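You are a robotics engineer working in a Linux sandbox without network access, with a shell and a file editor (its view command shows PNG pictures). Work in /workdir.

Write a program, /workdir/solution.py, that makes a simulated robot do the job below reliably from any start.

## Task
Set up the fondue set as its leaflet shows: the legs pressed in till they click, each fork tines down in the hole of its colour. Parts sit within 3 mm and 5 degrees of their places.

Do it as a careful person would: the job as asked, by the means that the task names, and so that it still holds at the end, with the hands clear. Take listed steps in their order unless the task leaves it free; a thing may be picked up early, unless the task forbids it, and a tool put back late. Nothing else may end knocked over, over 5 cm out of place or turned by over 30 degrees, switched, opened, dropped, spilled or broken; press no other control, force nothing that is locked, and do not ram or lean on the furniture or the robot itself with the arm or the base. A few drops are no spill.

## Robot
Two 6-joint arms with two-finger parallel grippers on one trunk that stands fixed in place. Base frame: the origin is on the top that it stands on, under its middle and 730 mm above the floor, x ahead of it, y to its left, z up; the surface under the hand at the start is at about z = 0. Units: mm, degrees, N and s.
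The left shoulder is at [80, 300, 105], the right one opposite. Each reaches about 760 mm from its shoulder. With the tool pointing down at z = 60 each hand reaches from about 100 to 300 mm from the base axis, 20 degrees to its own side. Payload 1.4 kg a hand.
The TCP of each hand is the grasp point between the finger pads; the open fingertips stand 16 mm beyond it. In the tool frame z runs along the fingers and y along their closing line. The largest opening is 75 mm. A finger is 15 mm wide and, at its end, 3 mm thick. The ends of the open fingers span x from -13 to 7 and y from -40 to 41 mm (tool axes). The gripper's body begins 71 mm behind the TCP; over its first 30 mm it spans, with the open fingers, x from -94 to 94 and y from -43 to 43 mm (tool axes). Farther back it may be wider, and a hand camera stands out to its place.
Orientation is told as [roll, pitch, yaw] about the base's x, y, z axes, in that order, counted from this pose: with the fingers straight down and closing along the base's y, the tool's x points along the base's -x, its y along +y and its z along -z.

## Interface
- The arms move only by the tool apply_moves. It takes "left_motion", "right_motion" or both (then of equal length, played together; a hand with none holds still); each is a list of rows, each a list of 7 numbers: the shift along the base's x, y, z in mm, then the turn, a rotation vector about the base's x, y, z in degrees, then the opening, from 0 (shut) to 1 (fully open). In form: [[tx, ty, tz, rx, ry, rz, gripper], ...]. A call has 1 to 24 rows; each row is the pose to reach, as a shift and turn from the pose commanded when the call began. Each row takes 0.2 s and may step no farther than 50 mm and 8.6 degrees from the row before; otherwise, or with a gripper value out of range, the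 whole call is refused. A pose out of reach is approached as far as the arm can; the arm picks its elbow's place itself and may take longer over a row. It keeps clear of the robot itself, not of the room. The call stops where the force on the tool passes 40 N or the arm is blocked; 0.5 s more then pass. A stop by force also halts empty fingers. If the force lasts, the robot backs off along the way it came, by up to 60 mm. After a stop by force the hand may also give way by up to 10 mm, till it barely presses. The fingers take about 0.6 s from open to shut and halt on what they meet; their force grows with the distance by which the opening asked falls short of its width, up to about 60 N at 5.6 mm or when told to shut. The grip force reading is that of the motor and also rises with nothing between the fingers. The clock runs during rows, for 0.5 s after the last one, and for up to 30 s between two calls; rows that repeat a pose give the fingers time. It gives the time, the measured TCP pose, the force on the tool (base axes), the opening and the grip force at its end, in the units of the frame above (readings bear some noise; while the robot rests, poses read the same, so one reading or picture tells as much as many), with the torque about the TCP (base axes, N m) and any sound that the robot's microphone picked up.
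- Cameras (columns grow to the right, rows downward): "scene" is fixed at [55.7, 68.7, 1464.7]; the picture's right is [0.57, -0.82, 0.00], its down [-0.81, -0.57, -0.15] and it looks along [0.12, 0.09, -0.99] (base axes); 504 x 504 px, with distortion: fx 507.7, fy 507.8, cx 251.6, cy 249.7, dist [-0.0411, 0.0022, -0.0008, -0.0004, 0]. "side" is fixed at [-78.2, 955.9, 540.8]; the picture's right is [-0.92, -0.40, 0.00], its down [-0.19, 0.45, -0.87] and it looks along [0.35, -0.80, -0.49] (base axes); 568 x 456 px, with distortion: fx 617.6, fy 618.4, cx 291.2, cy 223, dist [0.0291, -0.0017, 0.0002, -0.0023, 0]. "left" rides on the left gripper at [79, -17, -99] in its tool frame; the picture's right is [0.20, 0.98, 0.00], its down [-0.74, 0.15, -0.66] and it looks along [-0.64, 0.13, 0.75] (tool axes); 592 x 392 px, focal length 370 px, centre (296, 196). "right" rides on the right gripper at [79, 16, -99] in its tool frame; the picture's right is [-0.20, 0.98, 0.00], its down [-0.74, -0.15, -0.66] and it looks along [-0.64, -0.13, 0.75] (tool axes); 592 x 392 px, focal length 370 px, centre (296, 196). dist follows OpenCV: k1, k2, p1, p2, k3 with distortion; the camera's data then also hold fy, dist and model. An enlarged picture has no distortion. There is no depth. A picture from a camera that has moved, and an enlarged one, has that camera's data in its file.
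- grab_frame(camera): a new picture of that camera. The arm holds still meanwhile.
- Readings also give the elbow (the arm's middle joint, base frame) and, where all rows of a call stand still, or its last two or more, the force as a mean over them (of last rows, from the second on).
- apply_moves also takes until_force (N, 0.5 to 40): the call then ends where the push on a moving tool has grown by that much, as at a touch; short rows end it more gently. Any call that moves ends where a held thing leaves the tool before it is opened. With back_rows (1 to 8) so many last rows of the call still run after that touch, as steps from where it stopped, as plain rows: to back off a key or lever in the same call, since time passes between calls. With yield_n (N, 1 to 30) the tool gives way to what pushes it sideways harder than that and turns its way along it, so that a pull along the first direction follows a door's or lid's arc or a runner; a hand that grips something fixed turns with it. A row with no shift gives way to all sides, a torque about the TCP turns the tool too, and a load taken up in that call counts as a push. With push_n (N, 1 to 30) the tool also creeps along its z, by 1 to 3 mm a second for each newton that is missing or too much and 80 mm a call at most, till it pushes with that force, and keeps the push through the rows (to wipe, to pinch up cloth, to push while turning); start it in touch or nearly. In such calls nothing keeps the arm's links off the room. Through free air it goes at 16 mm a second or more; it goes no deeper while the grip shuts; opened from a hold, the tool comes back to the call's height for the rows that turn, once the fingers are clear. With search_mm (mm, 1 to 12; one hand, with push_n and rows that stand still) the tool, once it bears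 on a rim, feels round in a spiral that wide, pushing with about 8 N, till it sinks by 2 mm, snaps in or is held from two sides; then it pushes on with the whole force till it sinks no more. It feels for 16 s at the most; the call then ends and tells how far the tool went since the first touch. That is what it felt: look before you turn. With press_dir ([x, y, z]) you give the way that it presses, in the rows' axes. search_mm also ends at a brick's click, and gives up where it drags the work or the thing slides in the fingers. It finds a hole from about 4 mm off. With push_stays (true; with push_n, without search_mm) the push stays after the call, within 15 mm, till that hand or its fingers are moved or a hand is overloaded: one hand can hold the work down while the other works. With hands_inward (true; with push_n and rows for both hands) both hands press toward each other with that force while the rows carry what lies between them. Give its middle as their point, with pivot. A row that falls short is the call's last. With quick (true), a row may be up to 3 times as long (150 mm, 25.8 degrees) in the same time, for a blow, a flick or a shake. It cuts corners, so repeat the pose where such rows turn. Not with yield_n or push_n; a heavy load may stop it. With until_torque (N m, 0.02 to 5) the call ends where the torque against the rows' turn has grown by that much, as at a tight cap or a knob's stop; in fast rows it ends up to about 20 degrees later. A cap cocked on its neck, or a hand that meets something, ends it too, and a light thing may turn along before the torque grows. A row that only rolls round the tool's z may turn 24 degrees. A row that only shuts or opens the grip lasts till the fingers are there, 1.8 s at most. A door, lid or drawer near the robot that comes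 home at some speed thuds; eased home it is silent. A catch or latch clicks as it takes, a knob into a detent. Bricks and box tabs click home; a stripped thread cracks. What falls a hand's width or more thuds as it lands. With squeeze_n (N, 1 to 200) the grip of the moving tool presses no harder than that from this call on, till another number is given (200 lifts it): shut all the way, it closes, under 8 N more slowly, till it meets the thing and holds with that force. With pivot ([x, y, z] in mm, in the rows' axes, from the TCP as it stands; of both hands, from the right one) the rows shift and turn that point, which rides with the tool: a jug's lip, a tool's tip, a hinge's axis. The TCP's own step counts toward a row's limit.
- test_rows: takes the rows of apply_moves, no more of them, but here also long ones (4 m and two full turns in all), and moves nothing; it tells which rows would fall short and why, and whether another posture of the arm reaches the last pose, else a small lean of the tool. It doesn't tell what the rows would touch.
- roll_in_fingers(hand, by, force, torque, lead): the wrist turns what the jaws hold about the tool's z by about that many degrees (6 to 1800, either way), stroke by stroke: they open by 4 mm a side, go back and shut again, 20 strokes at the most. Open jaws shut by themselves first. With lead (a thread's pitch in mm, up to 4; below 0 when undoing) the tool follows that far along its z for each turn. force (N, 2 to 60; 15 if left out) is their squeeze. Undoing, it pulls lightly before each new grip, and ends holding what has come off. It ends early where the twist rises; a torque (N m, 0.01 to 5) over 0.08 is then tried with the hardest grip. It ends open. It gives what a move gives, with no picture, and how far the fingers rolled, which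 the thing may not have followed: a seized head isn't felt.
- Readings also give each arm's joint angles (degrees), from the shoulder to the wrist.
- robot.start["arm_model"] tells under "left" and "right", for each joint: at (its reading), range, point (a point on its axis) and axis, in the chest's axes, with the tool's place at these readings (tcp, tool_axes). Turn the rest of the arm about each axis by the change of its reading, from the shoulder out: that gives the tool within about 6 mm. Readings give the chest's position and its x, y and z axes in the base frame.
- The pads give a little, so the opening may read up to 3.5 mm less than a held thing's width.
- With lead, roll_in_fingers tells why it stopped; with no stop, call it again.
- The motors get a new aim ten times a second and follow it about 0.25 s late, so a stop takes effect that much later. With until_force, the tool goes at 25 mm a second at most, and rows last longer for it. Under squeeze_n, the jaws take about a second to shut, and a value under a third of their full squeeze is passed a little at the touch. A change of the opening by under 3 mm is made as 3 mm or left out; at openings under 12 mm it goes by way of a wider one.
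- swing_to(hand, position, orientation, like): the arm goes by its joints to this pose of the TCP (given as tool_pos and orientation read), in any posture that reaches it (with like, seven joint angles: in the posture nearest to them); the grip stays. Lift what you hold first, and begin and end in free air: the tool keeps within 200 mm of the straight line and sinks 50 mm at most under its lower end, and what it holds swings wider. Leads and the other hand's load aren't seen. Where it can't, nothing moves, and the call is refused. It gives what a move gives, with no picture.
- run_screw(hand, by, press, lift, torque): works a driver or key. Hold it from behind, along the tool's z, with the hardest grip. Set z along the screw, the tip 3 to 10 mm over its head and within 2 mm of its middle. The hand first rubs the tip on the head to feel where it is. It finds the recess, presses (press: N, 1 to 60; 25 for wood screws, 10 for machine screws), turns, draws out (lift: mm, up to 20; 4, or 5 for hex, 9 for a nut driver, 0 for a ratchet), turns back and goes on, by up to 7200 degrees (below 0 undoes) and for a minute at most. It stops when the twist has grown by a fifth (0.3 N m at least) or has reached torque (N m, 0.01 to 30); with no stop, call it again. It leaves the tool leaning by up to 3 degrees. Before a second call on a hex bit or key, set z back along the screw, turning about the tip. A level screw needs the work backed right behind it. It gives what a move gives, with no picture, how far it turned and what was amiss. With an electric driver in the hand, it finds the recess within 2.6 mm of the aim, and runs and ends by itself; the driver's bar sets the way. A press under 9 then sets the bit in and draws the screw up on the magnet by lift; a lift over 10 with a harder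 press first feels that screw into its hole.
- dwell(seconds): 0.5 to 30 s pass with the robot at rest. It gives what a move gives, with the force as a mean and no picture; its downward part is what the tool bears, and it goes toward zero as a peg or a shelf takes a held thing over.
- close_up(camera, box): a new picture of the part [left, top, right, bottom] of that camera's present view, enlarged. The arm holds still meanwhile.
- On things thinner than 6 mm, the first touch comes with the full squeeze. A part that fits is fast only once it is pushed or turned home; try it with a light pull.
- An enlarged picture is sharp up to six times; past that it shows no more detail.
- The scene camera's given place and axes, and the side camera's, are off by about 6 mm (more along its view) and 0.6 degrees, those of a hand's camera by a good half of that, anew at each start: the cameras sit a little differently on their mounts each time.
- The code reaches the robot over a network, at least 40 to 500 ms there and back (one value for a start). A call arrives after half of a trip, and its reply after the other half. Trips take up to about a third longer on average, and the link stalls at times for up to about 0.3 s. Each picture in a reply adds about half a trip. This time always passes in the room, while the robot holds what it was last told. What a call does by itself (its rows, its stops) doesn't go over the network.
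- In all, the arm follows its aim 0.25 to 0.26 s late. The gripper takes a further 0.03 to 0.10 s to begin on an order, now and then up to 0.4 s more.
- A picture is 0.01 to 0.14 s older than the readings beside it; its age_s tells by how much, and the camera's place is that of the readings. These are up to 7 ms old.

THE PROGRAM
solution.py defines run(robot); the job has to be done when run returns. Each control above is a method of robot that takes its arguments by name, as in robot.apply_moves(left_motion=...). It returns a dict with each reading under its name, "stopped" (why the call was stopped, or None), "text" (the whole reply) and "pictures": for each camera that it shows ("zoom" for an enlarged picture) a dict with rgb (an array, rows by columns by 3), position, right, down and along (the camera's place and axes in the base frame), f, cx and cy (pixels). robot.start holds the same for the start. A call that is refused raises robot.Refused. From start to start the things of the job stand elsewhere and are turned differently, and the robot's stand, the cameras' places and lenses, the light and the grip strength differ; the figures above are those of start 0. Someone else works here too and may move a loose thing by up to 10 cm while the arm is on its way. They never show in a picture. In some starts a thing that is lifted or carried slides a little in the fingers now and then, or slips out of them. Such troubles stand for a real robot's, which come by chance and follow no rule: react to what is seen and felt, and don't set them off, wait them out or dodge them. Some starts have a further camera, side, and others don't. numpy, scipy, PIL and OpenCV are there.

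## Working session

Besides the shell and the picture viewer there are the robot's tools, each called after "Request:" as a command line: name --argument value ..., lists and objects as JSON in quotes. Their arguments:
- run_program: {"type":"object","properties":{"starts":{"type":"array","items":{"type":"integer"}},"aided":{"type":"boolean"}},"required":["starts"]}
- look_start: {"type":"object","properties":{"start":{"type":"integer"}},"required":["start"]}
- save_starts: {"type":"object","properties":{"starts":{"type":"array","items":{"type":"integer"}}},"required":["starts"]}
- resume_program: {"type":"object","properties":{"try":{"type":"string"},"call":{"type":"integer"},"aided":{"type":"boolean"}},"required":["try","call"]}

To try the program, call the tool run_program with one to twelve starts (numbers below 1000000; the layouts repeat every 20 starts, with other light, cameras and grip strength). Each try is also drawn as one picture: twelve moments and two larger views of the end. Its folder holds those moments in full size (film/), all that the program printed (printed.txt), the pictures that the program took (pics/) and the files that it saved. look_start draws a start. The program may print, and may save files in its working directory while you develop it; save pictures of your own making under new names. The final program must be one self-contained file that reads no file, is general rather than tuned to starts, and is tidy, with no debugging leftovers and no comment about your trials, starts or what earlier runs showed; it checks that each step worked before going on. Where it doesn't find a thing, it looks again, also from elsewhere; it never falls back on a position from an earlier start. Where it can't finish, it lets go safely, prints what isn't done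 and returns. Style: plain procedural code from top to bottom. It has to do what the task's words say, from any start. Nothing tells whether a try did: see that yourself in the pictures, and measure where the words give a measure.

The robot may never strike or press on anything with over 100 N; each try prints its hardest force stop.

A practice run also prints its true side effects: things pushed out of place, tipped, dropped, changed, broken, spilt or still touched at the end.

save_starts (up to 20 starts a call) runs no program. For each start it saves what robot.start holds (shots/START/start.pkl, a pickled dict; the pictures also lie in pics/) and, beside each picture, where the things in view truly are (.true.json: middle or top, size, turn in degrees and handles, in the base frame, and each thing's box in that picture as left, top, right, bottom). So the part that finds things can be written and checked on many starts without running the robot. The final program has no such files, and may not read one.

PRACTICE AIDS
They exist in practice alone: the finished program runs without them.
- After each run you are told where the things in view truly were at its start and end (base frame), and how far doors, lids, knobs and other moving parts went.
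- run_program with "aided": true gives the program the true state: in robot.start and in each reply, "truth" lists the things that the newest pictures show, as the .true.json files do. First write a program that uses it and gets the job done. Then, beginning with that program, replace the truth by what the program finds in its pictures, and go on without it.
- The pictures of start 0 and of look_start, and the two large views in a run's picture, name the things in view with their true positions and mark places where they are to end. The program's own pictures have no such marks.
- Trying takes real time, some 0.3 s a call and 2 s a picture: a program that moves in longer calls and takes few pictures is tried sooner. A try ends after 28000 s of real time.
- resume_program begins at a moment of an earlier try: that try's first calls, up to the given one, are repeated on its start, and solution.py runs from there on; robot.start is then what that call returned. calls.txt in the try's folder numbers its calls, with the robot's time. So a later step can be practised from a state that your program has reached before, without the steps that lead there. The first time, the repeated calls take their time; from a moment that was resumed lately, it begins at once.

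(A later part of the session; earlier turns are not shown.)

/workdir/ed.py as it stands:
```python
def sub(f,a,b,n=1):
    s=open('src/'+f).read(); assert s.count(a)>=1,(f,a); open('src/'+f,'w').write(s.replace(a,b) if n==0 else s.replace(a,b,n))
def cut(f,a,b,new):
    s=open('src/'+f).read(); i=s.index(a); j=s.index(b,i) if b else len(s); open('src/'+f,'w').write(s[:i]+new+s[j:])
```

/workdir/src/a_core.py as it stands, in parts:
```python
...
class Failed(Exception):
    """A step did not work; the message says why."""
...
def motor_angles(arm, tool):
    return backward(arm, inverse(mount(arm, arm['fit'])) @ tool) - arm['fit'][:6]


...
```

```bash
cd /workdir && cat src/g_steps.py src/h_job.py
```

```text
# ------------------------------------------------------------------ taking and placing

def levelled(job, name, pose):
    """The pose without a tilt that is too small to be told from none, and not sunk into the board."""
    axis, middle = np.abs(pose[2, :3]).argmax(), frame(UP * PARTS[name]['middle'])
    upright = UP * np.sign(pose[2, axis])
    if angle(pose[:3, axis], upright) < 7.5:
        pose = swung(pose @ middle, axis, upright) @ inverse(middle)
    under = [TABLE, *put_at(job['base'], SURROUNDINGS[:1])]
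    return raised(pose, max(-gaps_to(under, carry(pose, surface_points(PARTS[name]['solids']))).min(), 0))


def leaving_merits(job, name, places):
    """For each of the part's grasps, how well it serves at the best of some places."""
    return np.max([placing_merits(job, name, place, grasp_tools(name, place)).max(0) for place in places], 0)


def choose_grasp(job, name, places):
    """The grasp that serves best both where the part is and at one of `places`, as a tool pose in the part's frame."""
    taking, leaving = taking_merits(job, name, job['things'][name]), leaving_merits(job, name, places)
    least = np.minimum(taking, leaving)
    value = np.where(least > 0, least + 0.3 * (taking + leaving) - [cost for _, cost in PARTS[name]['grasps']], -9)
    best = np.unravel_index(value.argmax(), value.shape)
    note('grasp', name, [int(b) for b in best], taking[best], leaving[best[1]])  # dbg
    return grasp_tools(name, np.eye(4))[best] if value[best] > -9 else None


def choose_place(job, name, places):
    """Which of `places`, and how turned, the hand reaches best with the part as it holds it."""
    places = (np.array(places)[:, None] @ PARTS[name]['spins']).reshape(-1, 4, 4)
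    value = placing_merits(job, name, places[0], raised(places, 2.5) @ inverse(job['arms'][0]['held']))
    note('place', name, len(places), value.max(), six_of(places[value.argmax()]))  # dbg
    return places[value.argmax()] if value.max() > 0 else None


def stopovers(job, name, places):
    """Poses on free spots of the board from which one grasp brings the part to one of `places`."""
    part, spots, found = PARTS[name], table_spots(job, 20), []
    spots, leaving = spots[spots[:, 2] == BOARD_TOP], leaving_merits(job, name, places)
    for lean, height in part['rests']:
        for turn in raised(leaning(part, lean, range(0, 360, 20) if lean == 90 else [0]), height):
            points = carry(frame(spots) @ turn, surface_points(part['solids']))
            inside = -gaps_to(put_at(job['base'], SURROUNDINGS[:1]), points * [1, 1, 0] - UP * 20).max(1)
            room = np.minimum(gaps_to(set_solids(job, name) + job['shunned'], points, 45.0).min(1), inside * 2)
            for best in np.argsort(np.abs(length(spots - job['arms'][0]['foot']) - 280) / 8 - room)[:8:3]:
                pose = frame(spots[best]) @ turn
                if room[best] > 15 and np.minimum(taking_merits(job, name, pose), leaving).max() > 0.4:
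                    found.append(pose)
    return found


def allowance(job, name):
    """The shift from its place with which a part fits the one that it follows."""
    mate = PARTS[name].get('follows')
    return frame((job['things'][mate] - goal_of(job, mate))[:3, 3] * [0.6, 0.6, 0]) if mate else np.eye(4)


def shortest_way(job, name, choose, least_stops=0):
    """What `choose` picks for the part's place or else for a stopover on the way there, and the number of stopovers."""
    places = [allowance(job, name) @ raised(goal_of(job, name), PARTS[name].get('let_go', 0))]
    for stops in range(3):
        chosen = choose(job, name, places) if places and stops >= least_stops else None
        if chosen is not None:
            return chosen, stops
        places = places and stopovers(job, name, places)
    raise Failed(f'there is no way to bring the {name} to its place')


def close_in(job, name, grasp):
    """Bring the open fingers round a part, checking on the way that it is still there."""
    arm, part = job['arms'][0], PARTS[name]
    arm['opening'], first = part['opening'], job['things'][name]
    heights, spread = [part['rise'] + 15, part['rise'] - 15, 0], [6, 6, 4, 0.4, 0.4, 0.5]
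    if name == 'ring':  # it is low and lies far out, where the arm gives most
        heights, spread = [*heights[:2], 14, 0], [13, 13, 10, 2.5, 2.5, 0.5]
    travel(job, arm, above(arm, first @ grasp, heights[0]))
    for high, low in zip(heights, heights[1:]):
        pose = part_in(job, [hand_view(arm)], name, job['things'][name], spread)
        if pose is None:
            raise Failed(f'the {name} is no longer where it was')
        job['things'][name] = pose
        rebase(arm)
        if not low and length((tool_now(arm) - pose @ grasp)[:2, 3]) > 3:
            glide(arm, raised(pose @ grasp, high), 8)
            rebase(arm)
        glide(arm, raised(pose @ grasp, low), 8)
    if name == 'ring' and length((tool_now(arm) - pose @ grasp)[:3, 3]) < 6:
        rebase(arm)
        glide(arm, raised(pose @ grasp, np.clip((first - pose)[2, 3] + 2, -3, 0)), 8)
    if length((tool_now(arm) - pose @ grasp)[:3, 3]) > (7.5 if part['kind'] in ('fork', 'ring') else 4.5):
        raise Failed(f"the fingers don't get round the {name}")
    if held_up(arm) > 3 and part['kind'] == 'fork':
        glide(arm, raised(tool_now(arm), 1), 8)


def take(job, name, grasp):
    arm, part = job['arms'][0], PARTS[name]
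    close_in(job, name, grasp)
    job['upset'].add(name)
    if abs(set_opening(arm, 0) + 1.5 - part['width']) > 3.5:
        raise Failed(f"the fingers didn't shut on the {name}")
    held = inverse(tool_now(arm)) @ job['things'].pop(name)
    held = frame([0, -(held @ grasp)[1, 3], 0]) @ held
    arm.update(holds=name, slid=False, held=held, seen=held)
    points = surface_points(load_solids(arm))
    beneath = tops(set_solids(job), grid(*np.linspace(points.min(0), points.max(0), 20).T[:2], [0])).max()
    glide(arm, above(arm, tool_aim(arm), max(part['rise'], beneath + 20 - points[:, 2].min())), 10)
    rebase(arm)
    arm['lifted'] = tool_now(arm)
    check_grip(job, arm, fresh=True)


def turned_like(name, goal, pose):
    """The place `goal`, turned about its own axis as near to `pose` as the part's symmetry allows."""
    turn = heading((inverse(goal) @ pose)[:2, 0])
    return goal @ about('z', turn if PARTS[name]['spins'] is ROUND else 180 * round(turn / 180))


def bring(arm, place, height):
    """Move the held part straight to that height over a place. Returns how it then stands to the place."""
    glide(arm, raised(place, height) @ inverse(arm['held']), 5)
    note('bring', height, six_of(inverse(place) @ tool_now(arm) @ arm['held']))  # dbg
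    return six_of(frame(-place[:3, 3]) @ tool_now(arm) @ arm['held'] @ inverse(place) @ frame(place[:3, 3]))


def lower(arm, place, height, most):
    """Lower the held part toward that height over a place; it has to get down to `most`."""
    if bring(arm, place, height)[2] > most:
        raise Failed(f"the {arm['holds']} doesn't go down")


def settle(arm, place, height):
    """Bring the held part to that height over a place, making up for what the arm falls short."""
    for _ in range(5):
        rebase(arm)
        off = bring(arm, place, height)
        if length(off[:2]) < 0.7 and length(off[3:]) < 1 or off[2] > height + 5:
            break


def aim(job, place):
    """Bring the held part right over its place in the set. Returns that place as this arm has to go for it."""
    arm = job['arms'][0]
    name, entry = arm['holds'], PARTS[arm['holds']]['entry']
    bring(arm, place, entry + 8)
    view = hand_view(arm) if PARTS[name]['kind'] == 'leg' else check_grip(job, arm)
    corrected = name != 'pot' and angle(view['tool'][:3, 2], -UP) < 48 and anchored(job, view, 1)
    watched = (arm['slid'] or not corrected) and watch_grip(job)
    if corrected and not watched:
        place = view['pose'] @ inverse(corrected['pose']) @ place
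    place = turned_like(name, place, tool_now(arm) @ arm['held'])
    settle(arm, place, entry + 3)
    return place


def press(job, name, tool):
    """Push a leg down, harder step by step, till it clicks."""
    arm = job['arms'][0]
    for depth in range(6, 31, 4):
        glide(arm, raised(tool, -depth), 5)
        if arm['clicked'] or held_up(arm) > 11:
            break
    if not arm['clicked']:
        raise Failed(f"the {name} doesn't click")
    job['clicked'].add(name)


def draw_back(arm, opening):
    """Stop pressing, open the fingers and draw them off the part."""
    if held_up(arm) > 4:
        glide(arm, raised(tool_now(arm), -1.5), 6)
    arm['holds'] = None
    set_opening(arm, opening)
    tool = tool_aim(arm)
    glide(arm, frame(-tool[:3, 2] * 42) @ tool if angle(tool[:3, 2], -UP) > 48 else above(arm, tool, 42), 10)
    rebase(arm)


def let_go(job):
    arm = job['arms'][0]
    name = arm['holds']
    job['things'][name] = tool_now(arm) @ arm['held']
    side(job, job['things'][name][:3, 3] + [0, 0, PARTS[name]['entry']])  # dbg
    draw_back(arm, PARTS[name]['width'] + (22 if name == 'pot' else 10))


def stand_fork(job, place):
    """Set down a fork that hangs in its hole. Let go upright it would topple, so it is left leaning toward the hand,
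    with its tines at the hole's far side, and then nudged up a little farther each time till it is seen to stay."""
    arm, helper = job['arms']
    name, tool = arm['holds'], place @ inverse(arm['held'])
    way = np.sign(tool[:3, 2] @ place[:3, 0])
    fingertip = carry(inverse(arm['seen']), [[FINGER[-1, 1], 0, 16], [FINGER[-1, 2], 0, 16]])
    fingertip = fingertip[np.argmax(way * fingertip[:, 0])]
    aslant = place @ frame([way * HOLE_PLAY, 0, 0], [0, -way * 3, 0])
    lower(arm, place, 32, 38)
    lower(arm, place, 12, 18)
    settle(arm, aslant, 6)
    lower(arm, aslant, -1.5, 3.5)
    let_go(job)
    set_opening(arm, 0)
    back = frame(place[:3, :3] @ ([-way * 32, 0, 166] - fingertip)) @ tool
    glide(arm, back, 8)
    tools, shown = set_viewpoints(job, helper, name, aslant)
    sights = unit((tools @ hand_camera(helper) - place)[:, :3, 3])
    travel(job, helper, tools[np.abs(sights @ place[:3, 0]).argmin()])
    for push in np.arange(23, 35, 0.6):
        glide(arm, frame(place[:3, 0] * way * push) @ back, 5)
        note('pushed', push, (tool_now(arm) - back)[:3, 3] @ place[:3, :3] * [way, 1, 1])  # dbg
        glide(arm, back, 8)
        view = hand_view(helper, shown)
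        pose = part_in(job, [anchored(job, view, 2) or view], name, aslant, [3, 2, 3, 1.5, 6, 3], aslant)
        note('stays?', pose is not None and 90 - angle(pose[:3, 2], way * place[:3, 0]), sights @ place[:3, 0])  # dbg
        if pose is None or angle(pose[:3, 2], way * place[:3, 0]) < 93.5:
            break
    job['things'][name] = place


def leave(job, place, in_set):
    """Put the held part down: in its place in the set, or on a free spot."""
    arm = job['arms'][0]
    name, part = arm['holds'], PARTS[arm['holds']]
    travel(job, arm, above(arm, place @ inverse(arm['held']), part['entry'] + 22))
    if part['kind'] != 'leg':
        check_grip(job, arm)
    if in_set:
        place = aim(job, place)
        side(job, place[:3, 3] + [0, 0, part['entry']])  # dbg
        rebase(arm)
        arm.update(slid=True, clicked=False)
        lower(arm, place, part['entry'] - 7, part['entry'] - 4.3)
    else:
        job['shunned'].append(solid(0, 99, 20, at=middle_of(name, place)[:2]))  # a spot is tried only once
    if in_set and part['kind'] == 'fork':
        stand_fork(job, place)
        return
    if in_set and part['kind'] == 'leg':
        press(job, name, place @ inverse(arm['held']))
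    else:
        lower(arm, place, -4 if name == 'pot' else -2, 3.5)
    if in_set and 'let_go' in part:
        settle(arm, inverse(allowance(job, name)) @ place, -1)
    let_go(job)


def press_leg(job, name):
    """Press a leg that stands loose in its socket home, with the fingertips on its shoulder."""
    arm, pose = job['arms'][0], job['things'][name]
    grasp = np.array([tool for tool, _ in grasps([0, 0, 84], (0, 8, -8, 15), range(0, 360, 20))])
    grasp = grasp[merit(arm, pose @ grasp, obstacles(job, arm, name), 16, 40).argmax()]
    close_in(job, name, grasp)
    set_opening(arm, 6)
    arm['clicked'] = False
    press(job, name, raised(tool_aim(arm), -4))
    draw_back(arm, 20)


# ------------------------------------------------------------------ the job

def misfit(job, name):
    """How far the part was last seen from its place, in mm and in degrees."""
    pose, entry = job['things'][name], [[0, 0, PARTS[name].get('judged', PARTS[name]['entry'])]]
    goal = turned_like(name, goal_of(job, name), pose)
    turn = length(six_of(inverse(goal) @ pose)[3:]) if name == 'pot' else angle(pose[:3, 2], goal[:3, 2])
    note('in place?', name, carry(pose, entry)[0] - carry(goal, entry)[0], six_of(inverse(goal) @ pose)[3:])  # dbg
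    return length(carry(pose, entry) - carry(goal, entry))[0], turn


def back_off(job, again=False):
    """After a step has failed: rise clear of what the hand may touch, keeping hold of a part that is still in it.
    If it has failed in the same way `again`, an empty hand is drawn in as well."""
    arm = job['arms'][0]
    park(job, job['arms'][1], 0)
    if not arm['holds'] and arm['opening'] < 12:
        set_opening(arm, min(width_now(arm) + 14, 75))
    rise(arm)
    if arm['holds'] and PARTS[arm['holds']]['kind'] == 'leg':
        travel(job, arm, arm['lifted'])  # a dark leg can't be made out against the dark base
        check_grip(job, arm)
    if again and not arm['holds']:
        park(job, arm, 0)


def set_in(job, name):
    """Bring one part to its place, and look that it is there."""
    arm, kind, failed, troubles, misses, looks = job['arms'][0], PARTS[name]['kind'], False, [], 0, 0
    for tries in range(16):
        try:
            if failed:
                failed = False
                back_off(job, again=troubles[-2:-1] == troubles[-1:])
            if name in job['clicked']:
                job['things'][name] = goal_of(job, name)
                return
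            if not arm['holds']:
                if not locate(job, name):
                    break
                off, turn = misfit(job, name)
                most_off, most_turn = PARTS[name].get('within', (3, 5))
                looks += off < 8
                if kind == 'leg' and off < 8 and turn < 15:
                    press_leg(job, name)
                    continue
                if off < most_off and turn < most_turn or looks > 3 and off < most_off + 1.5 and turn < 4.6:
                    return
                if kind == 'fork' and looks > 5 and off < 8:
                    print(f'The {name} is in its hole, but leans by {turn:.0f} degrees.')
                    return
                if name == 'tin' and off < 20 and tries % 3 == 1:  # the cup may have shifted, with the tin in it
                    set_in(job, 'cup')
                    continue
                job['things'][name] = levelled(job, name, job['things'][name])
                take(job, name, shortest_way(job, name, choose_grasp)[0])
                misses = 0
            misses += 1
            place, stops = shortest_way(job, name, choose_place, least_stops=int(misses % 4 == 0))
            leave(job, place, in_set=stops == 0)
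        except Failed as why:
            print(f'{name}: {why}')
            note('FAILED', name, why)  # dbg
            failed, troubles = True, [*troubles, str(why)]
            if troubles[-3:] == [str(why)] * 3 and name in job['things'] and not near_goal(job, name, job['things'][name]):
                dismiss(job, name, job['things'][name])
                troubles = []
            if arm['lost']:
                job['last'][name], arm['lost'] = tool_now(arm)[:3, 3], False
                if length((tool_now(arm) @ arm['held'] - goal_of(job, name))[:2, 3]) < 45:
                    job['things'][name] = goal_of(job, name)  # it may have dropped right into its place
    raise Failed(f"the {name} couldn't be set in its place")


def clear_hands(job):
    """Put down what the hand still holds, and draw both arms in."""
    arm = job['arms'][0]
    if arm['holds']:
        back_off(job)
        leave(job, shortest_way(job, arm['holds'], choose_place, least_stops=1)[0], in_set=False)
    for arm in job['arms'][::-1]:
        park(job, arm, 0)


def run(robot):
    job, left = None, list(PARTS)
    try:
        job = survey(robot, [describe_arm(robot, hand) for hand in ('left', 'right')])
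        DEV['job'] = job  # dbg
        for name in PARTS:
            set_in(job, name)
            left.remove(name)
            print('ok', name, DEV['n'], job['arms'][0]['reply']['clock'], end='; ')  # dbg
    except (Failed, robot.Refused) as why:
        print(f'Stopped: {why}. Not done: {", ".join(left)}.')
    try:
        if job:
            clear_hands(job)
    except (Failed, robot.Refused) as why:
        print(f"The hands couldn't be drawn clear: {why}.")
    if not left:
        print('The fondue set is set up.')
```

```bash
cd /workdir && cat src/d_plan.py; cat fin.sh
```

```text
# ------------------------------------------------------------------ keeping clear

# A finger's cross-sections: tool z, least and greatest tool x, thickness.
FINGER = np.array([[-70, -94, 8, 27], [-55, -94, 8, 27], [-30, -35, 8, 17], [0, -13, 7, 6.5], [16, -4, 7, 3]])


def hand_hulls(width):
    """The fingers and the gripper's plate as convex sets of points in the tool's frame, a little enlarged."""
    finger = np.vstack([grid([low - 1, high + 1], [width / 2 - 0.7, width / 2 + thick + 1], [z + 0.7])
                        for z, low, high, thick in FINGER[1:]])
    return [finger, finger * [1, -1, 1], grid([-94, 22], [-70, 70], [-70, -80])]


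def hand_balls(arm, opening):
    """The hand as balls in the tool's frame: x, y, z, radius."""
    balls = []
    for z in (16, 8, 0, -10, -20, -30, -42, -55, -70):
        low, high, thick = (np.interp(z, FINGER[:, 0], FINGER[:, k]) for k in (1, 2, 3))
        sides = np.outer([-1, 1], [opening / 2, opening / 2 + thick]).ravel()
        balls.append(grid(np.linspace(low, high, int((high - low) / 18) + 2), sides, [z], [0]))
    lens = arm['camera'][:3, 3]
    return np.vstack([*balls, grid([-84, -50, -20, 10], [-33, 0, 33], [-80], [11]), grid([-44], [0], [-105, -135], [35]),
                      np.linspace([*lens + [7, 0, -8], 18], [0, 0, -135, 10], 5)])


def put_at(pose, solids):
    return [(pose @ own, *rest) for own, *rest in solids]


def surface_points(solids, spacing=30):
    points = []
    for pose, size, radius, _, low, high in solids:
        outline = grid(*np.outer(size + radius, [-1, 1]), [0]) if size.any() else circle(radius, 0, int(6 * radius / spacing) + 3)
        points += [carry(pose, outline + UP * z) for z in np.linspace(low, high, int((high - low) / 30) + 2)]
    return np.vstack(points)


def gaps_to(solids, points, far=110.0):
    """The distance of each point from the nearest solid, up to `far`."""
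    flat = points.reshape(-1, 3).astype(np.float32)
    least = np.full(len(flat), far, np.float32)
    for pose, size, radius, hollow, low, high in solids:
        x, y, z = np.float32(pose[:3, :3].T) @ (flat - np.float32(pose[:3, 3])).T
        x, y, up = np.abs(x) - size[0], np.abs(y) - size[1], np.maximum(z - high, low - z)
        near = np.flatnonzero((np.maximum(x, y) < least + radius) & (up < least))
        x, y, up = x[near], y[near], up[near]
        out = np.hypot(np.maximum(x, 0), np.maximum(y, 0)) + np.minimum(np.maximum(x, y), 0)
        side = np.maximum(out - radius, hollow - out)
        least[near] = np.minimum(least[near], np.where(np.minimum(side, up) > 0, np.hypot(side, up), np.maximum(side, up)))
    return least.reshape(points.shape[:-1])


def rod(a, b, radius):
    return swung(frame(a), 2, b - a), np.zeros(2), radius, -1e4, -radius / 2, length(b - a) + radius / 2


def arm_solids(arm):
    """The whole arm where it stands now."""
    tool, joints = tool_now(arm), carry(mount(arm, arm['fit']), link_points(arm, angles_now(arm)))
    hand = [solid(-170, -70, 40, at=(-44, 0)), solid(-90, -30, half=(57, width_now(arm) / 2 + 28), at=(-37, 0)),
            solid(-30, 16, half=(22, width_now(arm) / 2 + 15), at=(-13, 0)),
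            solid(-140, -88, half=(55, 18), at=(50, arm['camera'][1, 3]))]
    return [rod(a, b, 42) for a, b in zip(joints, joints[1:])] + put_at(tool, hand)


def grown(solids, margin):
    return [(pose, size, radius + margin, hollow, low - margin, high + margin)
            for pose, size, radius, hollow, low, high in solids]


def load_solids(arm, without=None):
    return [] if arm['holds'] in (None, without) else put_at(tool_now(arm) @ arm['held'], PARTS[arm['holds']]['solids'])


def set_solids(job, without=None):
    """The base and the parts, as far as it is known where they are."""
    solids = put_at(job['base'], BASE['solids']) + job['stands']
    for name, pose in job['things'].items():
        solids += [] if name == without else put_at(pose, PARTS[name]['solids'])
    return solids


def body_solids(arm):
    """The arm's foot and the trunk, with the room that the robot keeps round them. It goes by its readings, not by sight."""
    return [*put_at(frame(arm['foot']), [solid(0, 135, 44), solid(0, 62, 10, (28, 100))]), solid(0, 70, 62), solid(0, 900, 28)]


def obstacles(job, arm, without=None):
    """Everything that this arm has to keep clear of, but for the robot's body."""
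    other = next(other for other in job['arms'] if other is not arm)
    foot = put_at(mount(other, other['fit']), body_solids(other)[:2])
    return [TABLE, *foot, *grown(arm_solids(other), 22), *load_solids(other, without),
            *put_at(job['base'], SURROUNDINGS), *set_solids(job, without)]


def arm_gaps(arm, q, solids, balls):
    """For motor angles q: how far each of the hand's balls, then each link, is from the solids and from the robot itself."""
    joints, hand = link_points(arm, q), carry(forward(arm, q), balls[:, :3])
    links = np.einsum('pj,njk->npk', [[0, 1, 0, 0], [0, .7, .3, 0], [0, .35, .65, 0], [0, 0, 1, 0], [0, 0, 0, 1]], joints)
    upper, rest = joints[:, 1:2] - joints[:, :1], hand - joints[:, :1]
    share = np.clip((rest * upper).sum(-1) / (upper ** 2).sum(-1), 0, 1)
    own = np.minimum(length(rest - share[..., None] * upper) - 40, gaps_to(body_solids(arm), hand))
    hand_gaps = np.minimum(gaps_to(solids, carry(true_tool(arm, q), balls[:, :3])), own)
    link_gaps = np.minimum(gaps_to(solids, carry(mount(arm, arm['fit']), links)), gaps_to(body_solids(arm), links))
    return np.c_[hand_gaps - balls[:, 3], link_gaps - 42]


def merit(arm, tools, solids, opening, headroom):
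    """How well the hand can stand at each pose and up to `headroom` above it: about 1 is good, under 0 impossible."""
    shape, tools = tools.shape[:-2], tools.reshape(-1, 4, 4)
    q = np.stack([motor_angles(arm, raised(tools, height)) for height in (0, headroom / 3, headroom)])
    value = np.minimum((joint_room(arm, q).min(0) - 1) / 5, 1)
    balls, able = hand_balls(arm, opening), np.flatnonzero(value > 0)
    wanted = np.r_[np.minimum(1.5 + length(balls[:, :3] - FINGERTIP - balls[:, :3] * [0, 1, 0]) / 10, 10), [15] * 5]
    for level in q:
        if len(able):
            room = (arm_gaps(arm, level[able], solids, balls) / wanted).min(1)
            value[able] = np.minimum(value[able], (room - 0.25) / 0.75)
            able = able[value[able] > 0]
    awkward = (np.abs(q[0, :, 5]) / 400 + np.abs(q[0, :, 4] - 90) / 400)
    return np.where(value > 0, value * (1 - awkward), -1).reshape(shape)


def detours(arm, start, goal):
    """Pairs of postures by which the arm might go from start to goal: ever higher arcs, then ever wider ones at random."""
    for up, inward, early in [(0, 0, 0.3), *grid([40, 80, 130, 200], [0, 70, -50], [0.15, 0])]:
        tools = forward(arm, np.array([start + (goal - start) * early, goal - (goal - start) * early]))
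        corners = backward(arm, frame(UP * up - inward * unit((tools[:, :3, 3] - arm['foot']) * [1, 1, 0])) @ tools)
        if corners[:, 2].min() >= arm['limits'][2, 0]:
            yield corners
    random = np.random.default_rng(0)
    for spread in np.linspace(8, 40, 150):
        shares = np.sort(random.uniform(size=(2, 6)), 0)
        yield start + (goal - start) * shares + random.normal(0, spread, 6) * [1, 1, 1, 1, 0.5, 0]


def route(job, arm, goal):
    """Motor angles, closely spaced, along the clearest of some ways from the present command to `goal`."""
    start, solids = backward(arm, arm['command']), obstacles(job, arm)
    balls = hand_balls(arm, max(arm['opening'], width_now(arm) * bool(arm['holds'])))
    balls = balls[(balls[:, 3] > 0) | (np.arange(len(balls)) % 3 == 0) | (balls[:, 2] > 10)]
    if arm['holds']:
        load = carry(arm['held'], surface_points(PARTS[arm['holds']]['solids']))
        balls = np.vstack([balls, np.c_[load, np.zeros(len(load))]])
    ends = arm_gaps(arm, np.array([start, goal]), solids, balls).min(1)
    best = None
    for tried, corners in enumerate(detours(arm, start, goal)):
        corners = np.vstack([start, np.clip(corners, arm['limits'][:, 0] + 1, arm['limits'][:, 1] - 1), goal])
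        dense = np.vstack([np.linspace(a, b, count, endpoint=False)
                           for a, b, count in zip(corners, corners[1:], (9, 24, 9))] + [goal])
        way = np.r_[0, np.cumsum(length(np.diff(forward(arm, dense)[:, :3, 3], axis=0)))]
        gaps = arm_gaps(arm, dense, solids, balls).min(1)
        wanted = np.minimum(np.minimum(ends[0] + way / 3, ends[1] + (way[-1] - way) / 3), 28)
        short = max((wanted - gaps).max(), 0)
        cost = way[-1] + 25 * short + 1e4 * (gaps < np.minimum(wanted - 2, 6)).any()
        if best is None or cost < best[0]:
            best = cost, dense
        if best[0] < 1e4 and (short < 3 and cost == best[0] or tried >= 24):
            break
    note('route', best and best[0], 'ends', ends, 'tried', tried)  # dbg
    if best is None or best[0] > 1e4:
        raise Failed('there is no free way for the arm')
    return best[1]


def travel(job, arm, tool, speed=35.0):
    goal = motor_angles(arm, tool)
    if joint_room(arm, goal) < 0:
        raise Failed('a pose is out of reach')
    play(arm, [*paced(arm, route(job, arm, goal), speed), goal, goal])  # the last rows let it come to rest
    rebase(arm)


def reaches(job, arm, tool):
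    """Travel to a pose that the job can do without. Returns whether the arm got there."""
    try:
        travel(job, arm, tool)
        return True
    except Failed:
        rise(arm)
        return False


def folded(arm, swing):
    """Motor angles of the arm drawn in, and swung by so many degrees to its own side."""
    return np.array([swing * np.sign(arm['foot'][1]) * arm['sign'], -15, 97, 84, 90, 0])


def park(job, arm, swing):
    if np.abs(angles_now(arm) - folded(arm, swing)).max() > 3:
        play(arm, paced(arm, route(job, arm, folded(arm, swing)), 45))


def grasp_tools(name, pose):
    """The tool poses for a part at `pose`, by spin and grasp."""
    return pose @ PARTS[name]['spins'][:, None] @ np.array([tool for tool, _ in PARTS[name]['grasps']])


def taking_merits(job, name, pose):
    """How well each spin and grasp serves for taking the part at `pose`. On a tin in the cup, they must shut above its rim."""
    arm, part, tools = job['arms'][0], PARTS[name], grasp_tools(name, pose)
    solids = obstacles(job, arm, name)
    value = merit(arm, tools, solids + put_at(pose, part['solids']), part['opening'], part['rise'])
    if name == 'tin' and near_goal(job, name, pose):
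        value = np.minimum(value, merit(arm, tools, solids, part['width'] + 4, 0))
    return value


def placing_merits(job, name, place, tools):
    """How well each tool pose serves for leaving the part at `place`. A leg is pressed in from above only."""
    arm, part = job['arms'][0], PARTS[name]
    value = merit(arm, tools, obstacles(job, arm, name), part['width'] + 8, part['entry'] + 20)
    pressed = part['kind'] == 'leg' and near_goal(job, name, place)
    return np.where(pressed & (angle(tools[..., :3, 2], -UP) > 40), -1, value)
#!/bin/bash
cd /workdir; cat src/[a-x]_*.py | grep -v '# dbg$' > solution.py && python3 -m py_compile solution.py && wc -l solution.py && python3 chk.py
python3 - <<'P'
import ast
t=ast.parse(open('solution.py').read())
for f in t.body:
    if isinstance(f,ast.FunctionDef):
        st={n.id for n in ast.walk(f) if isinstance(n,ast.Name) and isinstance(n.ctx,ast.Store)}|{a.arg for a in f.args.args}
        ld={n.id for n in ast.walk(f) if isinstance(n,ast.Name) and isinstance(n.ctx,ast.Load)}
        if st-ld-{'_','_eye'}: print('unused in',f.name,st-ld-{'_','_eye'})
print('longest line',max(len(l) for l in open('solution.py')), sum(len(l)>131 for l in open('solution.py')))
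P
```

```bash
cd /workdir && grep -n "barred" -B3 -A6 src/a_core.py | head -120
```

```text
135-        'foot': np.array([*points[0, :2], 0]), 'shoulder': (length((points[1] - points[0])[:2]), points[1, 2]),
136-        'links': (length(points[2] - points[1]), length(forearm), length(wrist - points[3])),
137-        'crank': crank, 'limits': limits, 'wrist': np.array(model['tool_axes']) @ (wrist - chest - model['tcp']),
138:        'camera': camera, 'fit': np.zeros(len(FIT_SPREAD)), 'barred': [],
139-        'command': tool, 'reading': tool, 'reply': robot.start, 'opening': 75.0, 'holds': None, 'held': None,
140-        'seen': None, 'lifted': tool, 'slid': False, 'lost': False, 'clicked': False}
141-
142-
143-def link_points(arm, q):
144-    """Shoulder, elbow and the two wrist joints for joint angles q."""
--
199-
200-def joint_room(arm, q):
201-    """Degrees left to the nearest joint limit, or to a posture at which the robot has halted to keep clear of itself."""
202:    barred = [np.abs((q - posture) * [0.5, 1, 1, 1, 0.5, 0.3]).max(-1) - 3 for posture in arm['barred']]
203:    return np.min([np.minimum(q - arm['limits'][:, 0], arm['limits'][:, 1] - q).min(-1), *barred], 0)
204-
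205-
206-def angles_now(arm):
207-    return backward(arm, arm['reading'])
208-
209-
--
244-        if stopped:
245-            arm['command'] = arm['reading']
246-        if 'would meet' in reply['text']:
247:            arm['barred'].append(angles_now(arm))
248-        if arm['holds'] and arm['opening'] == 0 and width_now(arm) < PARTS[arm['holds']]['width'] * 0.4:
249-            name, arm['holds'], arm['lost'] = arm['holds'], None, True
250-            raise Failed(f'the {name} slipped out of the fingers')
251-        if stopped:
252-            raise Stopped('the arm was stopped on its way')
253-
```

```bash
cd /workdir && cp -r src src_bak11 && python3 - <<'P'
from ed import *
sub('g_steps.py','''        raise Failed(f"the fingers don't get round the {name}")''','''        if name in ('cup', 'tin', 'lid'):  # these can be taken from another side
            arm['barred'].append(motor_angles(arm, pose @ grasp))
        raise Failed(f"the fingers don't get round the {name}")''')
sub('a_core.py','''or to a posture at which the robot has halted to keep clear of itself."""''','''or to a posture that the arm has failed to get to."""''')
P
./fin.sh && cp solution.py final_v3.py && grep -n "def motor_angles" -A10 solution.py
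```

```text
1740 solution.py
unused: ['run']
longest line 131 0
196:def motor_angles(arm, tool):
197-    return backward(arm, inverse(mount(arm, arm['fit'])) @ tool) - arm['fit'][:6]
198-
199-
200-def joint_room(arm, q):
201-    """Degrees left to the nearest joint limit, or to a posture that the arm has failed to get to."""
202-    barred = [np.abs((q - posture) * [0.5, 1, 1, 1, 0.5, 0.3]).max(-1) - 3 for posture in arm['barred']]
203-    return np.min([np.minimum(q - arm['limits'][:, 0], arm['limits'][:, 1] - q).min(-1), *barred], 0)
204-
205-
206-def angles_now(arm):
```

Request:
run_program --starts '[181,184,190,191,172,173]' --aided false

```text
start 181: the program ran to its end; ended at 1404 s after 815 calls; force stops 0; side effects: none; picture: runs/041_start181/film.png
truly, at the start (base frame, mm): burner cup middle [293.0, -94.0, 24.0], turned 178.0 degrees; fuel tin middle [148.0, -270.0, 15.0], turned -175.0 degrees; burner lid middle [157.0, -349.0, 15.0], turned -95.0 degrees; pot ring middle [475.0, -405.0, 16.0], turned -90.0 degrees; fondue pot middle [400.0, 86.0, 41.0], turned 17.0 degrees; fondue fork middle [311.0, -419.0, 27.0], turned -90.0 degrees; fondue fork middle [311.0, -335.0, 27.0], turned -90.0 degrees; fondue fork middle [311.0, -461.0, 27.0], turned -90.0 degrees; fondue fork middle [311.0, -377.0, 27.0], turned -90.0 degrees; stand leg middle [235.0, 130.0, 60.0], turned -90.0 degrees; stand leg middle [235.0, 80.0, 60.0], turned -90.0 degrees; stand leg middle [235.0, 30.0, 60.0], turned -90.0 degrees; red napkin middle [365.0, 348.0, 17.0], its own corners [[344.0, 452.0, 1.0], [272.0, 335.0, 5.0], [356.0, 204.0, 26.0], [467.0, 404.0, 1.0]], 35% lying open; fondue base middle [434.0, -160.0, 45.0], turned -90.0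 degrees; grey work board middle [370.0, -160.0, 16.0], turned -90.0 degrees; fondue set leaflet middle [649.0, -201.0, 133.0], turned -90.0 degrees
truly, at the end (base frame, mm): burner cup middle [429.0, -135.0, 42.0], turned 156.0 degrees; fuel tin middle [428.0, -135.0, 47.0], turned -45.0 degrees; burner lid middle [429.0, -134.0, 64.0], turned 80.0 degrees; pot ring middle [429.0, -134.0, 116.0], turned -56.0 degrees; fondue pot middle [430.0, -132.0, 146.0], turned 90.0 degrees; fondue fork middle [487.0, -251.0, 121.0], turned 90.0 degrees; fondue fork middle [451.0, -251.0, 121.0], turned 94.0 degrees; fondue fork middle [415.0, -252.0, 121.0], turned 93.0 degrees; fondue fork middle [378.0, -252.0, 121.0], turned 90.0 degrees; stand leg middle [401.0, -85.0, 76.0], turned -138.0 degrees; stand leg middle [401.0, -185.0, 76.0], turned -136.0 degrees; stand leg middle [488.0, -135.0, 76.0], turned -128.0 degrees; red napkin middle [365.0, 348.0, 17.0], its own corners [[344.0, 452.0, 1.0], [272.0, 335.0, 5.0], [356.0, 204.0, 26.0], [467.0, 404.0, 1.0]], 35% lying open; grey work board middle [370.0, -160.0, 16.0], turned -90.0 degrees; fondue base middle [434.0, -160.0, 45.0], turned -90.0 degrees; teal t-shirt middle [388.0, -611.0, 32.0], its own corners (two of the hem, then the upper outer ends) [[309.0, -615.0, 1.0], [381.0, -607.0, 1.0], [437.0, -709.0, 1.0], [333.0, -534.0, 1.0]], the middle of its top edge [472.0, -633.0, 5.0], 20% lying open
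blue fork: the blue fork doesn't go down
The fondue set is set up.

start 184: the program ran to its end; ended at 4796 s after 1525 calls; force stops 0; side effects: none; picture: runs/041_start184/film.png
truly, at the start (base frame, mm): burner cup middle [213.0, 187.0, 24.0], turned 11.0 degrees; fuel tin middle [92.0, 120.0, 15.0], turned -127.0 degrees; burner lid middle [244.0, 304.0, 25.0], turned 79.0 degrees; pot ring middle [425.0, 45.0, 16.0], turned -90.0 degrees; fondue pot middle [306.0, 531.0, 41.0], turned 58.0 degrees; fondue fork middle [261.0, 31.0, 27.0], turned -90.0 degrees; fondue fork middle [261.0, 115.0, 27.0], turned -90.0 degrees; fondue fork middle [261.0, -11.0, 27.0], turned -90.0 degrees; fondue fork middle [261.0, 73.0, 27.0], turned -90.0 degrees; stand leg middle [185.0, 580.0, 60.0], turned -90.0 degrees; stand leg middle [185.0, 530.0, 60.0], turned -90.0 degrees; stand leg middle [185.0, 480.0, 60.0], turned -90.0 degrees; fondue base middle [384.0, 290.0, 45.0], turned -90.0 degrees; grey work board middle [320.0, 290.0, 16.0], turned -90.0 degrees; teal t-shirt middle [338.0, -161.0, 32.0], its own corners (two of the hem, then the upper outer ends) [[259.0, -165.0, 1.0], [331.0, -157.0, 1.0], [387.0, -259.0, 1.0], [283.0, -84.0, 1.0]], the middle of its top edge [422.0, -183.0, 5.0], 20% lying open; fondue set leaflet middle [595.0, 290.0, 133.0], turned -90.0 degrees
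truly, at the end (base frame, mm): burner cup middle [380.0, 314.0, 42.0], turned 39.0 degrees; fuel tin middle [379.0, 314.0, 47.0], turned -50.0 degrees; burner lid middle [231.0, 393.0, 25.0], turned 75.0 degrees; pot ring middle [425.0, 45.0, 16.0], turned -90.0 degrees; fondue pot middle [306.0, 531.0, 41.0], turned 58.0 degrees; fondue fork middle [261.0, 31.0, 27.0], turned -90.0 degrees; fondue fork middle [261.0, 115.0, 27.0], turned -90.0 degrees; fondue fork middle [261.0, -11.0, 27.0], turned -90.0 degrees; fondue fork middle [261.0, 73.0, 27.0], turned -90.0 degrees; stand leg middle [185.0, 580.0, 60.0], turned -90.0 degrees; stand leg middle [185.0, 530.0, 60.0], turned -90.0 degrees; stand leg middle [185.0, 480.0, 60.0], turned -90.0 degrees; grey work board middle [320.0, 290.0, 16.0], turned -90.0 degrees; fondue base middle [384.0, 290.0, 45.0], turned -90.0 degrees; teal t-shirt middle [338.0, -161.0, 32.0], its own corners (two of the hem, then the upper outer ends) [[259.0, -165.0, 1.0], [331.0, -157.0, 1.0], [387.0, -259.0, 1.0], [283.0, -84.0, 1.0]], the middle of its top edge [422.0, -183.0, 5.0], 20% lying open; fondue set leaflet middle [595.0, 290.0, 133.0], turned -90.0 degrees
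lid: there is no way to bring the lid to its place
lid: there is no way to bring the lid to its place
lid: there is no way to bring the lid to its place
lid: there is no way to bring the lid to its place
lid: there is no way to bring the lid to its place
lid: there is no way to bring the lid to its place
lid: there is no way to bring the lid to its place
lid: there is no way to bring the lid to its place
lid: there is no way to bring the lid to its place
lid: there is no way to bring the lid to its place
lid: there is no way to bring the lid to its place
lid: there is no way to bring the lid to its place
lid: there is no way to bring the lid to its place
lid: there is no way to bring the lid to its place
lid: there is no way to bring the lid to its place
lid: there is no way to bring the lid to its place
Stopped: the lid couldn't be set in its place. Not done: lid, leg 1, leg 2, leg 3, ring, pot, red fork, yellow fork, green fork, blue fork.

start 190: the program ran to its end; ended at 1457 s after 902 calls; force stops 0; side effects: none; picture: runs/041_start190/film.png
truly, at the start (base frame, mm): burner cup middle [125.0, 181.0, 14.0], turned 30.0 degrees; fuel tin middle [233.0, 321.0, 25.0], turned -175.0 degrees; burner lid middle [216.0, 187.0, 25.0], turned -23.0 degrees; pot ring middle [425.0, 45.0, 16.0], turned -90.0 degrees; fondue pot middle [395.0, 545.0, 41.0], turned 167.0 degrees; fondue fork middle [261.0, 31.0, 27.0], turned -90.0 degrees; fondue fork middle [261.0, 115.0, 27.0], turned -90.0 degrees; fondue fork middle [261.0, -11.0, 27.0], turned -90.0 degrees; fondue fork middle [261.0, 73.0, 27.0], turned -90.0 degrees; stand leg middle [185.0, 580.0, 60.0], turned -90.0 degrees; stand leg middle [185.0, 530.0, 60.0], turned -90.0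 degrees; stand leg middle [185.0, 480.0, 60.0], turned -90.0 degrees; fondue base middle [384.0, 290.0, 45.0], turned -90.0 degrees; grey work board middle [320.0, 290.0, 16.0], turned -90.0 degrees; teal t-shirt middle [338.0, -161.0, 32.0], its own corners (two of the hem, then the upper outer ends) [[259.0, -165.0, 1.0], [331.0, -157.0, 1.0], [387.0, -259.0, 1.0], [283.0, -84.0, 1.0]], the middle of its top edge [422.0, -183.0, 5.0], 20% lying open; fondue set leaflet middle [598.0, 275.0, 133.0], turned -90.0 degrees
truly, at the end (base frame, mm): burner cup middle [379.0, 314.0, 42.0], turned 71.0 degrees; fuel tin middle [380.0, 315.0, 47.0], turned 168.0 degrees; burner lid middle [380.0, 315.0, 64.0], turned -15.0 degrees; pot ring middle [380.0, 316.0, 116.0], turned -52.0 degrees; fondue pot middle [380.0, 316.0, 146.0], turned 91.0 degrees; fondue fork middle [437.0, 199.0, 121.0], turned 91.0 degrees; fondue fork middle [400.0, 198.0, 121.0], turned 89.0 degrees; fondue fork middle [364.0, 199.0, 121.0], turned 88.0 degrees; fondue fork middle [328.0, 199.0, 121.0], turned 88.0 degrees; stand leg middle [351.0, 265.0, 76.0], turned -164.0 degrees; stand leg middle [351.0, 365.0, 76.0], turned -146.0 degrees; stand leg middle [438.0, 315.0, 76.0], turned -146.0 degrees; grey work board middle [320.0, 290.0, 16.0], turned -90.0 degrees; fondue base middle [384.0, 290.0, 45.0], turned -90.0 degrees; teal t-shirt middle [338.0, -161.0, 32.0], its own corners (two of the hem, then the upper outer ends) [[259.0, -165.0, 1.0], [331.0, -157.0, 1.0], [387.0, -259.0, 1.0], [283.0, -84.0, 1.0]], the middle of its top edge [422.0, -183.0, 5.0], 20% lying open; fondue set leaflet middle [598.0, 275.0, 133.0], turned -90.0 degrees
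The fondue set is set up.

start 191: the program ran to its end; ended at 1582 s after 783 calls; force stops 0; side effects: none; picture: runs/041_start191/film.png
truly, at the start (base frame, mm): burner cup middle [296.0, -36.0, 24.0], turned -169.0 degrees; fuel tin middle [157.0, -262.0, 15.0], turned -141.0 degrees; burner lid middle [300.0, -129.0, 25.0], turned 101.0 degrees; pot ring middle [514.0, -444.0, 16.0], turned 85.0 degrees; fondue pot middle [346.0, 127.0, 41.0], turned -9.0 degrees; fondue fork middle [311.0, -419.0, 27.0], turned -90.0 degrees; fondue fork middle [311.0, -335.0, 27.0], turned -90.0 degrees; fondue fork middle [311.0, -461.0, 27.0], turned -90.0 degrees; fondue fork middle [311.0, -377.0, 27.0], turned -90.0 degrees; stand leg middle [235.0, 130.0, 60.0], turned -90.0 degrees; stand leg middle [235.0, 80.0, 60.0], turned -90.0 degrees; stand leg middle [235.0, 30.0, 60.0], turned -90.0 degrees; red napkin middle [365.0, 348.0, 17.0], its own corners [[344.0, 452.0, 1.0], [272.0, 335.0, 5.0], [356.0, 204.0, 26.0], [467.0, 404.0, 1.0]], 35% lying open; fondue base middle [434.0, -160.0, 45.0], turned -90.0 degrees; grey work board middle [370.0, -160.0, 16.0], turned -90.0 degrees; lid middle [665.0, 260.0, 167.0], turned -90.0 degrees
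truly, at the end (base frame, mm): burner cup middle [429.0, -135.0, 42.0], turned 165.0 degrees; fuel tin middle [430.0, -134.0, 47.0], turned -165.0 degrees; burner lid middle [430.0, -135.0, 64.0], turned 90.0 degrees; pot ring middle [431.0, -135.0, 116.0], turned 112.0 degrees; fondue pot middle [430.0, -135.0, 146.0], turned -91.0 degrees; fondue fork middle [487.0, -251.0, 121.0], turned 89.0 degrees; fondue fork middle [450.0, -253.0, 121.0], turned 90.0 degrees; fondue fork middle [414.0, -253.0, 121.0], turned 89.0 degrees; fondue fork middle [378.0, -251.0, 121.0], turned 92.0 degrees; stand leg middle [401.0, -185.0, 76.0], turned -147.0 degrees; stand leg middle [401.0, -85.0, 76.0], turned -115.0 degrees; stand leg middle [488.0, -135.0, 76.0], turned -135.0 degrees; red napkin middle [365.0, 348.0, 17.0], its own corners [[344.0, 452.0, 1.0], [272.0, 335.0, 5.0], [356.0, 204.0, 26.0], [467.0, 404.0, 1.0]], 35% lying open; grey work board middle [370.0, -160.0, 16.0], turned -90.0 degrees; fondue base middle [434.0, -160.0, 45.0], turned -90.0 degrees; teal t-shirt middle [388.0, -611.0, 32.0], its own corners (two of the hem, then the upper outer ends) [[309.0, -615.0, 1.0], [381.0, -607.0, 1.0], [437.0, -709.0, 1.0], [333.0, -534.0, 1.0]], the middle of its top edge [472.0, -633.0, 5.0], 20% lying open
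cup: the fingers don't get round the cup
The fondue set is set up.

start 172: the program ran to its end; ended at 1247 s after 700 calls; force stops 0; side effects: none; picture: runs/041_start172/film.png
truly, at the start (base frame, mm): burner cup middle [236.0, 355.0, 24.0], turned -147.0 degrees; fuel tin middle [101.0, 129.0, 15.0], turned 45.0 degrees; burner lid middle [244.0, 262.0, 25.0], turned 0.0 degrees; pot ring middle [425.0, 45.0, 16.0], turned -90.0 degrees; fondue pot middle [354.0, 544.0, 41.0], turned -167.0 degrees; fondue fork middle [261.0, 31.0, 27.0], turned -90.0 degrees; fondue fork middle [261.0, 115.0, 27.0], turned -90.0 degrees; fondue fork middle [261.0, -11.0, 27.0], turned -90.0 degrees; fondue fork middle [261.0, 73.0, 27.0], turned -90.0 degrees; stand leg middle [185.0, 580.0, 60.0], turned -90.0 degrees; stand leg middle [185.0, 530.0, 60.0], turned -90.0 degrees; stand leg middle [185.0, 480.0, 60.0], turned -90.0 degrees; fondue base middle [384.0, 290.0, 45.0], turned -90.0 degrees; grey work board middle [320.0, 290.0, 16.0], turned -90.0 degrees; teal t-shirt middle [338.0, -161.0, 32.0], its own corners (two of the hem, then the upper outer ends) [[259.0, -165.0, 1.0], [331.0, -157.0, 1.0], [387.0, -259.0, 1.0], [283.0, -84.0, 1.0]], the middle of its top edge [422.0, -183.0, 5.0], 20% lying open; fondue set leaflet middle [595.0, 290.0, 133.0], turned -90.0 degrees
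truly, at the end (base frame, mm): burner cup middle [380.0, 315.0, 42.0], turned -168.0 degrees; fuel tin middle [382.0, 315.0, 47.0], turned 124.0 degrees; burner lid middle [381.0, 315.0, 64.0], turned 10.0 degrees; pot ring middle [380.0, 315.0, 116.0], turned -49.0 degrees; fondue pot middle [381.0, 314.0, 146.0], turned 91.0 degrees; fondue fork middle [436.0, 199.0, 121.0], turned 93.0 degrees; fondue fork middle [400.0, 199.0, 121.0], turned 96.0 degrees; fondue fork middle [364.0, 198.0, 121.0], turned 89.0 degrees; fondue fork middle [328.0, 198.0, 121.0], turned 90.0 degrees; stand leg middle [351.0, 265.0, 76.0], turned -166.0 degrees; stand leg middle [351.0, 365.0, 76.0], turned -149.0 degrees; stand leg middle [438.0, 315.0, 76.0], turned -147.0 degrees; grey work board middle [320.0, 290.0, 16.0], turned -90.0 degrees; fondue base middle [384.0, 290.0, 45.0], turned -90.0 degrees; teal t-shirt middle [338.0, -161.0, 32.0], its own corners (two of the hem, then the upper outer ends) [[259.0, -165.0, 1.0], [331.0, -157.0, 1.0], [387.0, -259.0, 1.0], [283.0, -84.0, 1.0]], the middle of its top edge [422.0, -183.0, 5.0], 20% lying open; fondue set leaflet middle [595.0, 290.0, 133.0], turned -90.0 degrees
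The fondue set is set up.

start 173: the program ran to its end; ended at 1645 s after 776 calls; force stops 0; side effects: none; picture: runs/041_start173/film.png
truly, at the start (base frame, mm): burner cup middle [283.0, 273.0, 24.0], turned 85.0 degrees; fuel tin middle [159.0, 128.0, 15.0], turned -11.0 degrees; burner lid middle [258.0, 163.0, 25.0], turned 61.0 degrees; pot ring middle [475.0, -5.0, 16.0], turned -90.0 degrees; fondue pot middle [395.0, 503.0, 41.0], turned 75.0 degrees; fondue fork middle [311.0, -19.0, 27.0], turned -90.0 degrees; fondue fork middle [311.0, 65.0, 27.0], turned -90.0 degrees; fondue fork middle [311.0, -61.0, 27.0], turned -90.0 degrees; fondue fork middle [311.0, 23.0, 27.0], turned -90.0 degrees; stand leg middle [235.0, 530.0, 60.0], turned -90.0 degrees; stand leg middle [235.0, 480.0, 60.0], turned -90.0 degrees; stand leg middle [235.0, 430.0, 60.0], turned -90.0 degrees; teal t-shirt middle [388.0, -211.0, 32.0], its own corners (two of the hem, then the upper outer ends) [[309.0, -215.0, 1.0], [381.0, -207.0, 1.0], [437.0, -309.0, 1.0], [333.0, -134.0, 1.0]], the middle of its top edge [472.0, -233.0, 5.0], 20% lying open; fondue base middle [434.0, 240.0, 45.0], turned -90.0 degrees; grey work board middle [370.0, 240.0, 16.0], turned -90.0 degrees; fondue set leaflet middle [645.0, 240.0, 133.0], turned -90.0 degrees
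truly, at the end (base frame, mm): burner cup middle [430.0, 265.0, 42.0], turned 78.0 degrees; fuel tin middle [431.0, 264.0, 47.0], turned 34.0 degrees; burner lid middle [431.0, 265.0, 64.0], turned 85.0 degrees; pot ring middle [431.0, 264.0, 116.0], turned -62.0 degrees; fondue pot middle [430.0, 266.0, 146.0], turned 90.0 degrees; fondue fork middle [486.0, 148.0, 121.0], turned 89.0 degrees; fondue fork middle [451.0, 149.0, 121.0], turned 94.0 degrees; fondue fork middle [414.0, 148.0, 121.0], turned 89.0 degrees; fondue fork middle [378.0, 148.0, 121.0], turned 86.0 degrees; stand leg middle [401.0, 215.0, 76.0], turned -151.0 degrees; stand leg middle [401.0, 315.0, 76.0], turned -137.0 degrees; stand leg middle [488.0, 265.0, 76.0], turned -125.0 degrees; teal t-shirt middle [388.0, -211.0, 32.0], its own corners (two of the hem, then the upper outer ends) [[309.0, -215.0, 1.0], [381.0, -207.0, 1.0], [437.0, -309.0, 1.0], [333.0, -134.0, 1.0]], the middle of its top edge [472.0, -233.0, 5.0], 20% lying open; grey work board middle [370.0, 240.0, 16.0], turned -90.0 degrees; fondue base middle [434.0, 240.0, 45.0], turned -90.0 degrees; fondue set leaflet middle [645.0, 240.0, 133.0], turned -90.0 degrees
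The fondue set is set up.
```

```bash
cd /workdir && ls runs/041_start184 && ls runs/041_start184/pics | wc -l && ls runs/041_start184/pics | sed -n '1,75p' | grep png | tr '\n' ' '; sed -n '1,5p' runs/041_start184/calls.txt | cut -c1-200; nproc
```

```text
calls.txt
film
film.png
pics
printed.txt
solution.py
1404
000_left.png 000_right.png 000_scene.png 000_side.png 005_zoom.png 006_zoom.png 007_zoom.png 008_zoom.png 009_zoom.png 010_zoom.png 011_zoom.png 012_zoom.png 013_zoom.png 014_zoom.png 015_zoom.png 017_zoom.png 018_zoom.png 019_zoom.png 020_zoom.png 026_right.png 030_right.png 034_right.png 041_left.png 046_left.png 053_left.png 059_left.png 062_left.png 066_left.png 069_left.png 073_left.png 077_left.png 081_left.png 085_left.png 088_left.png 092_left.png 095_left.png 1002_left.png 1 5.5 s apply_moves
2 11.1 s apply_moves
3 11.4 s close_up
4 12.0 s close_up
5 12.5 s close_up
2
```

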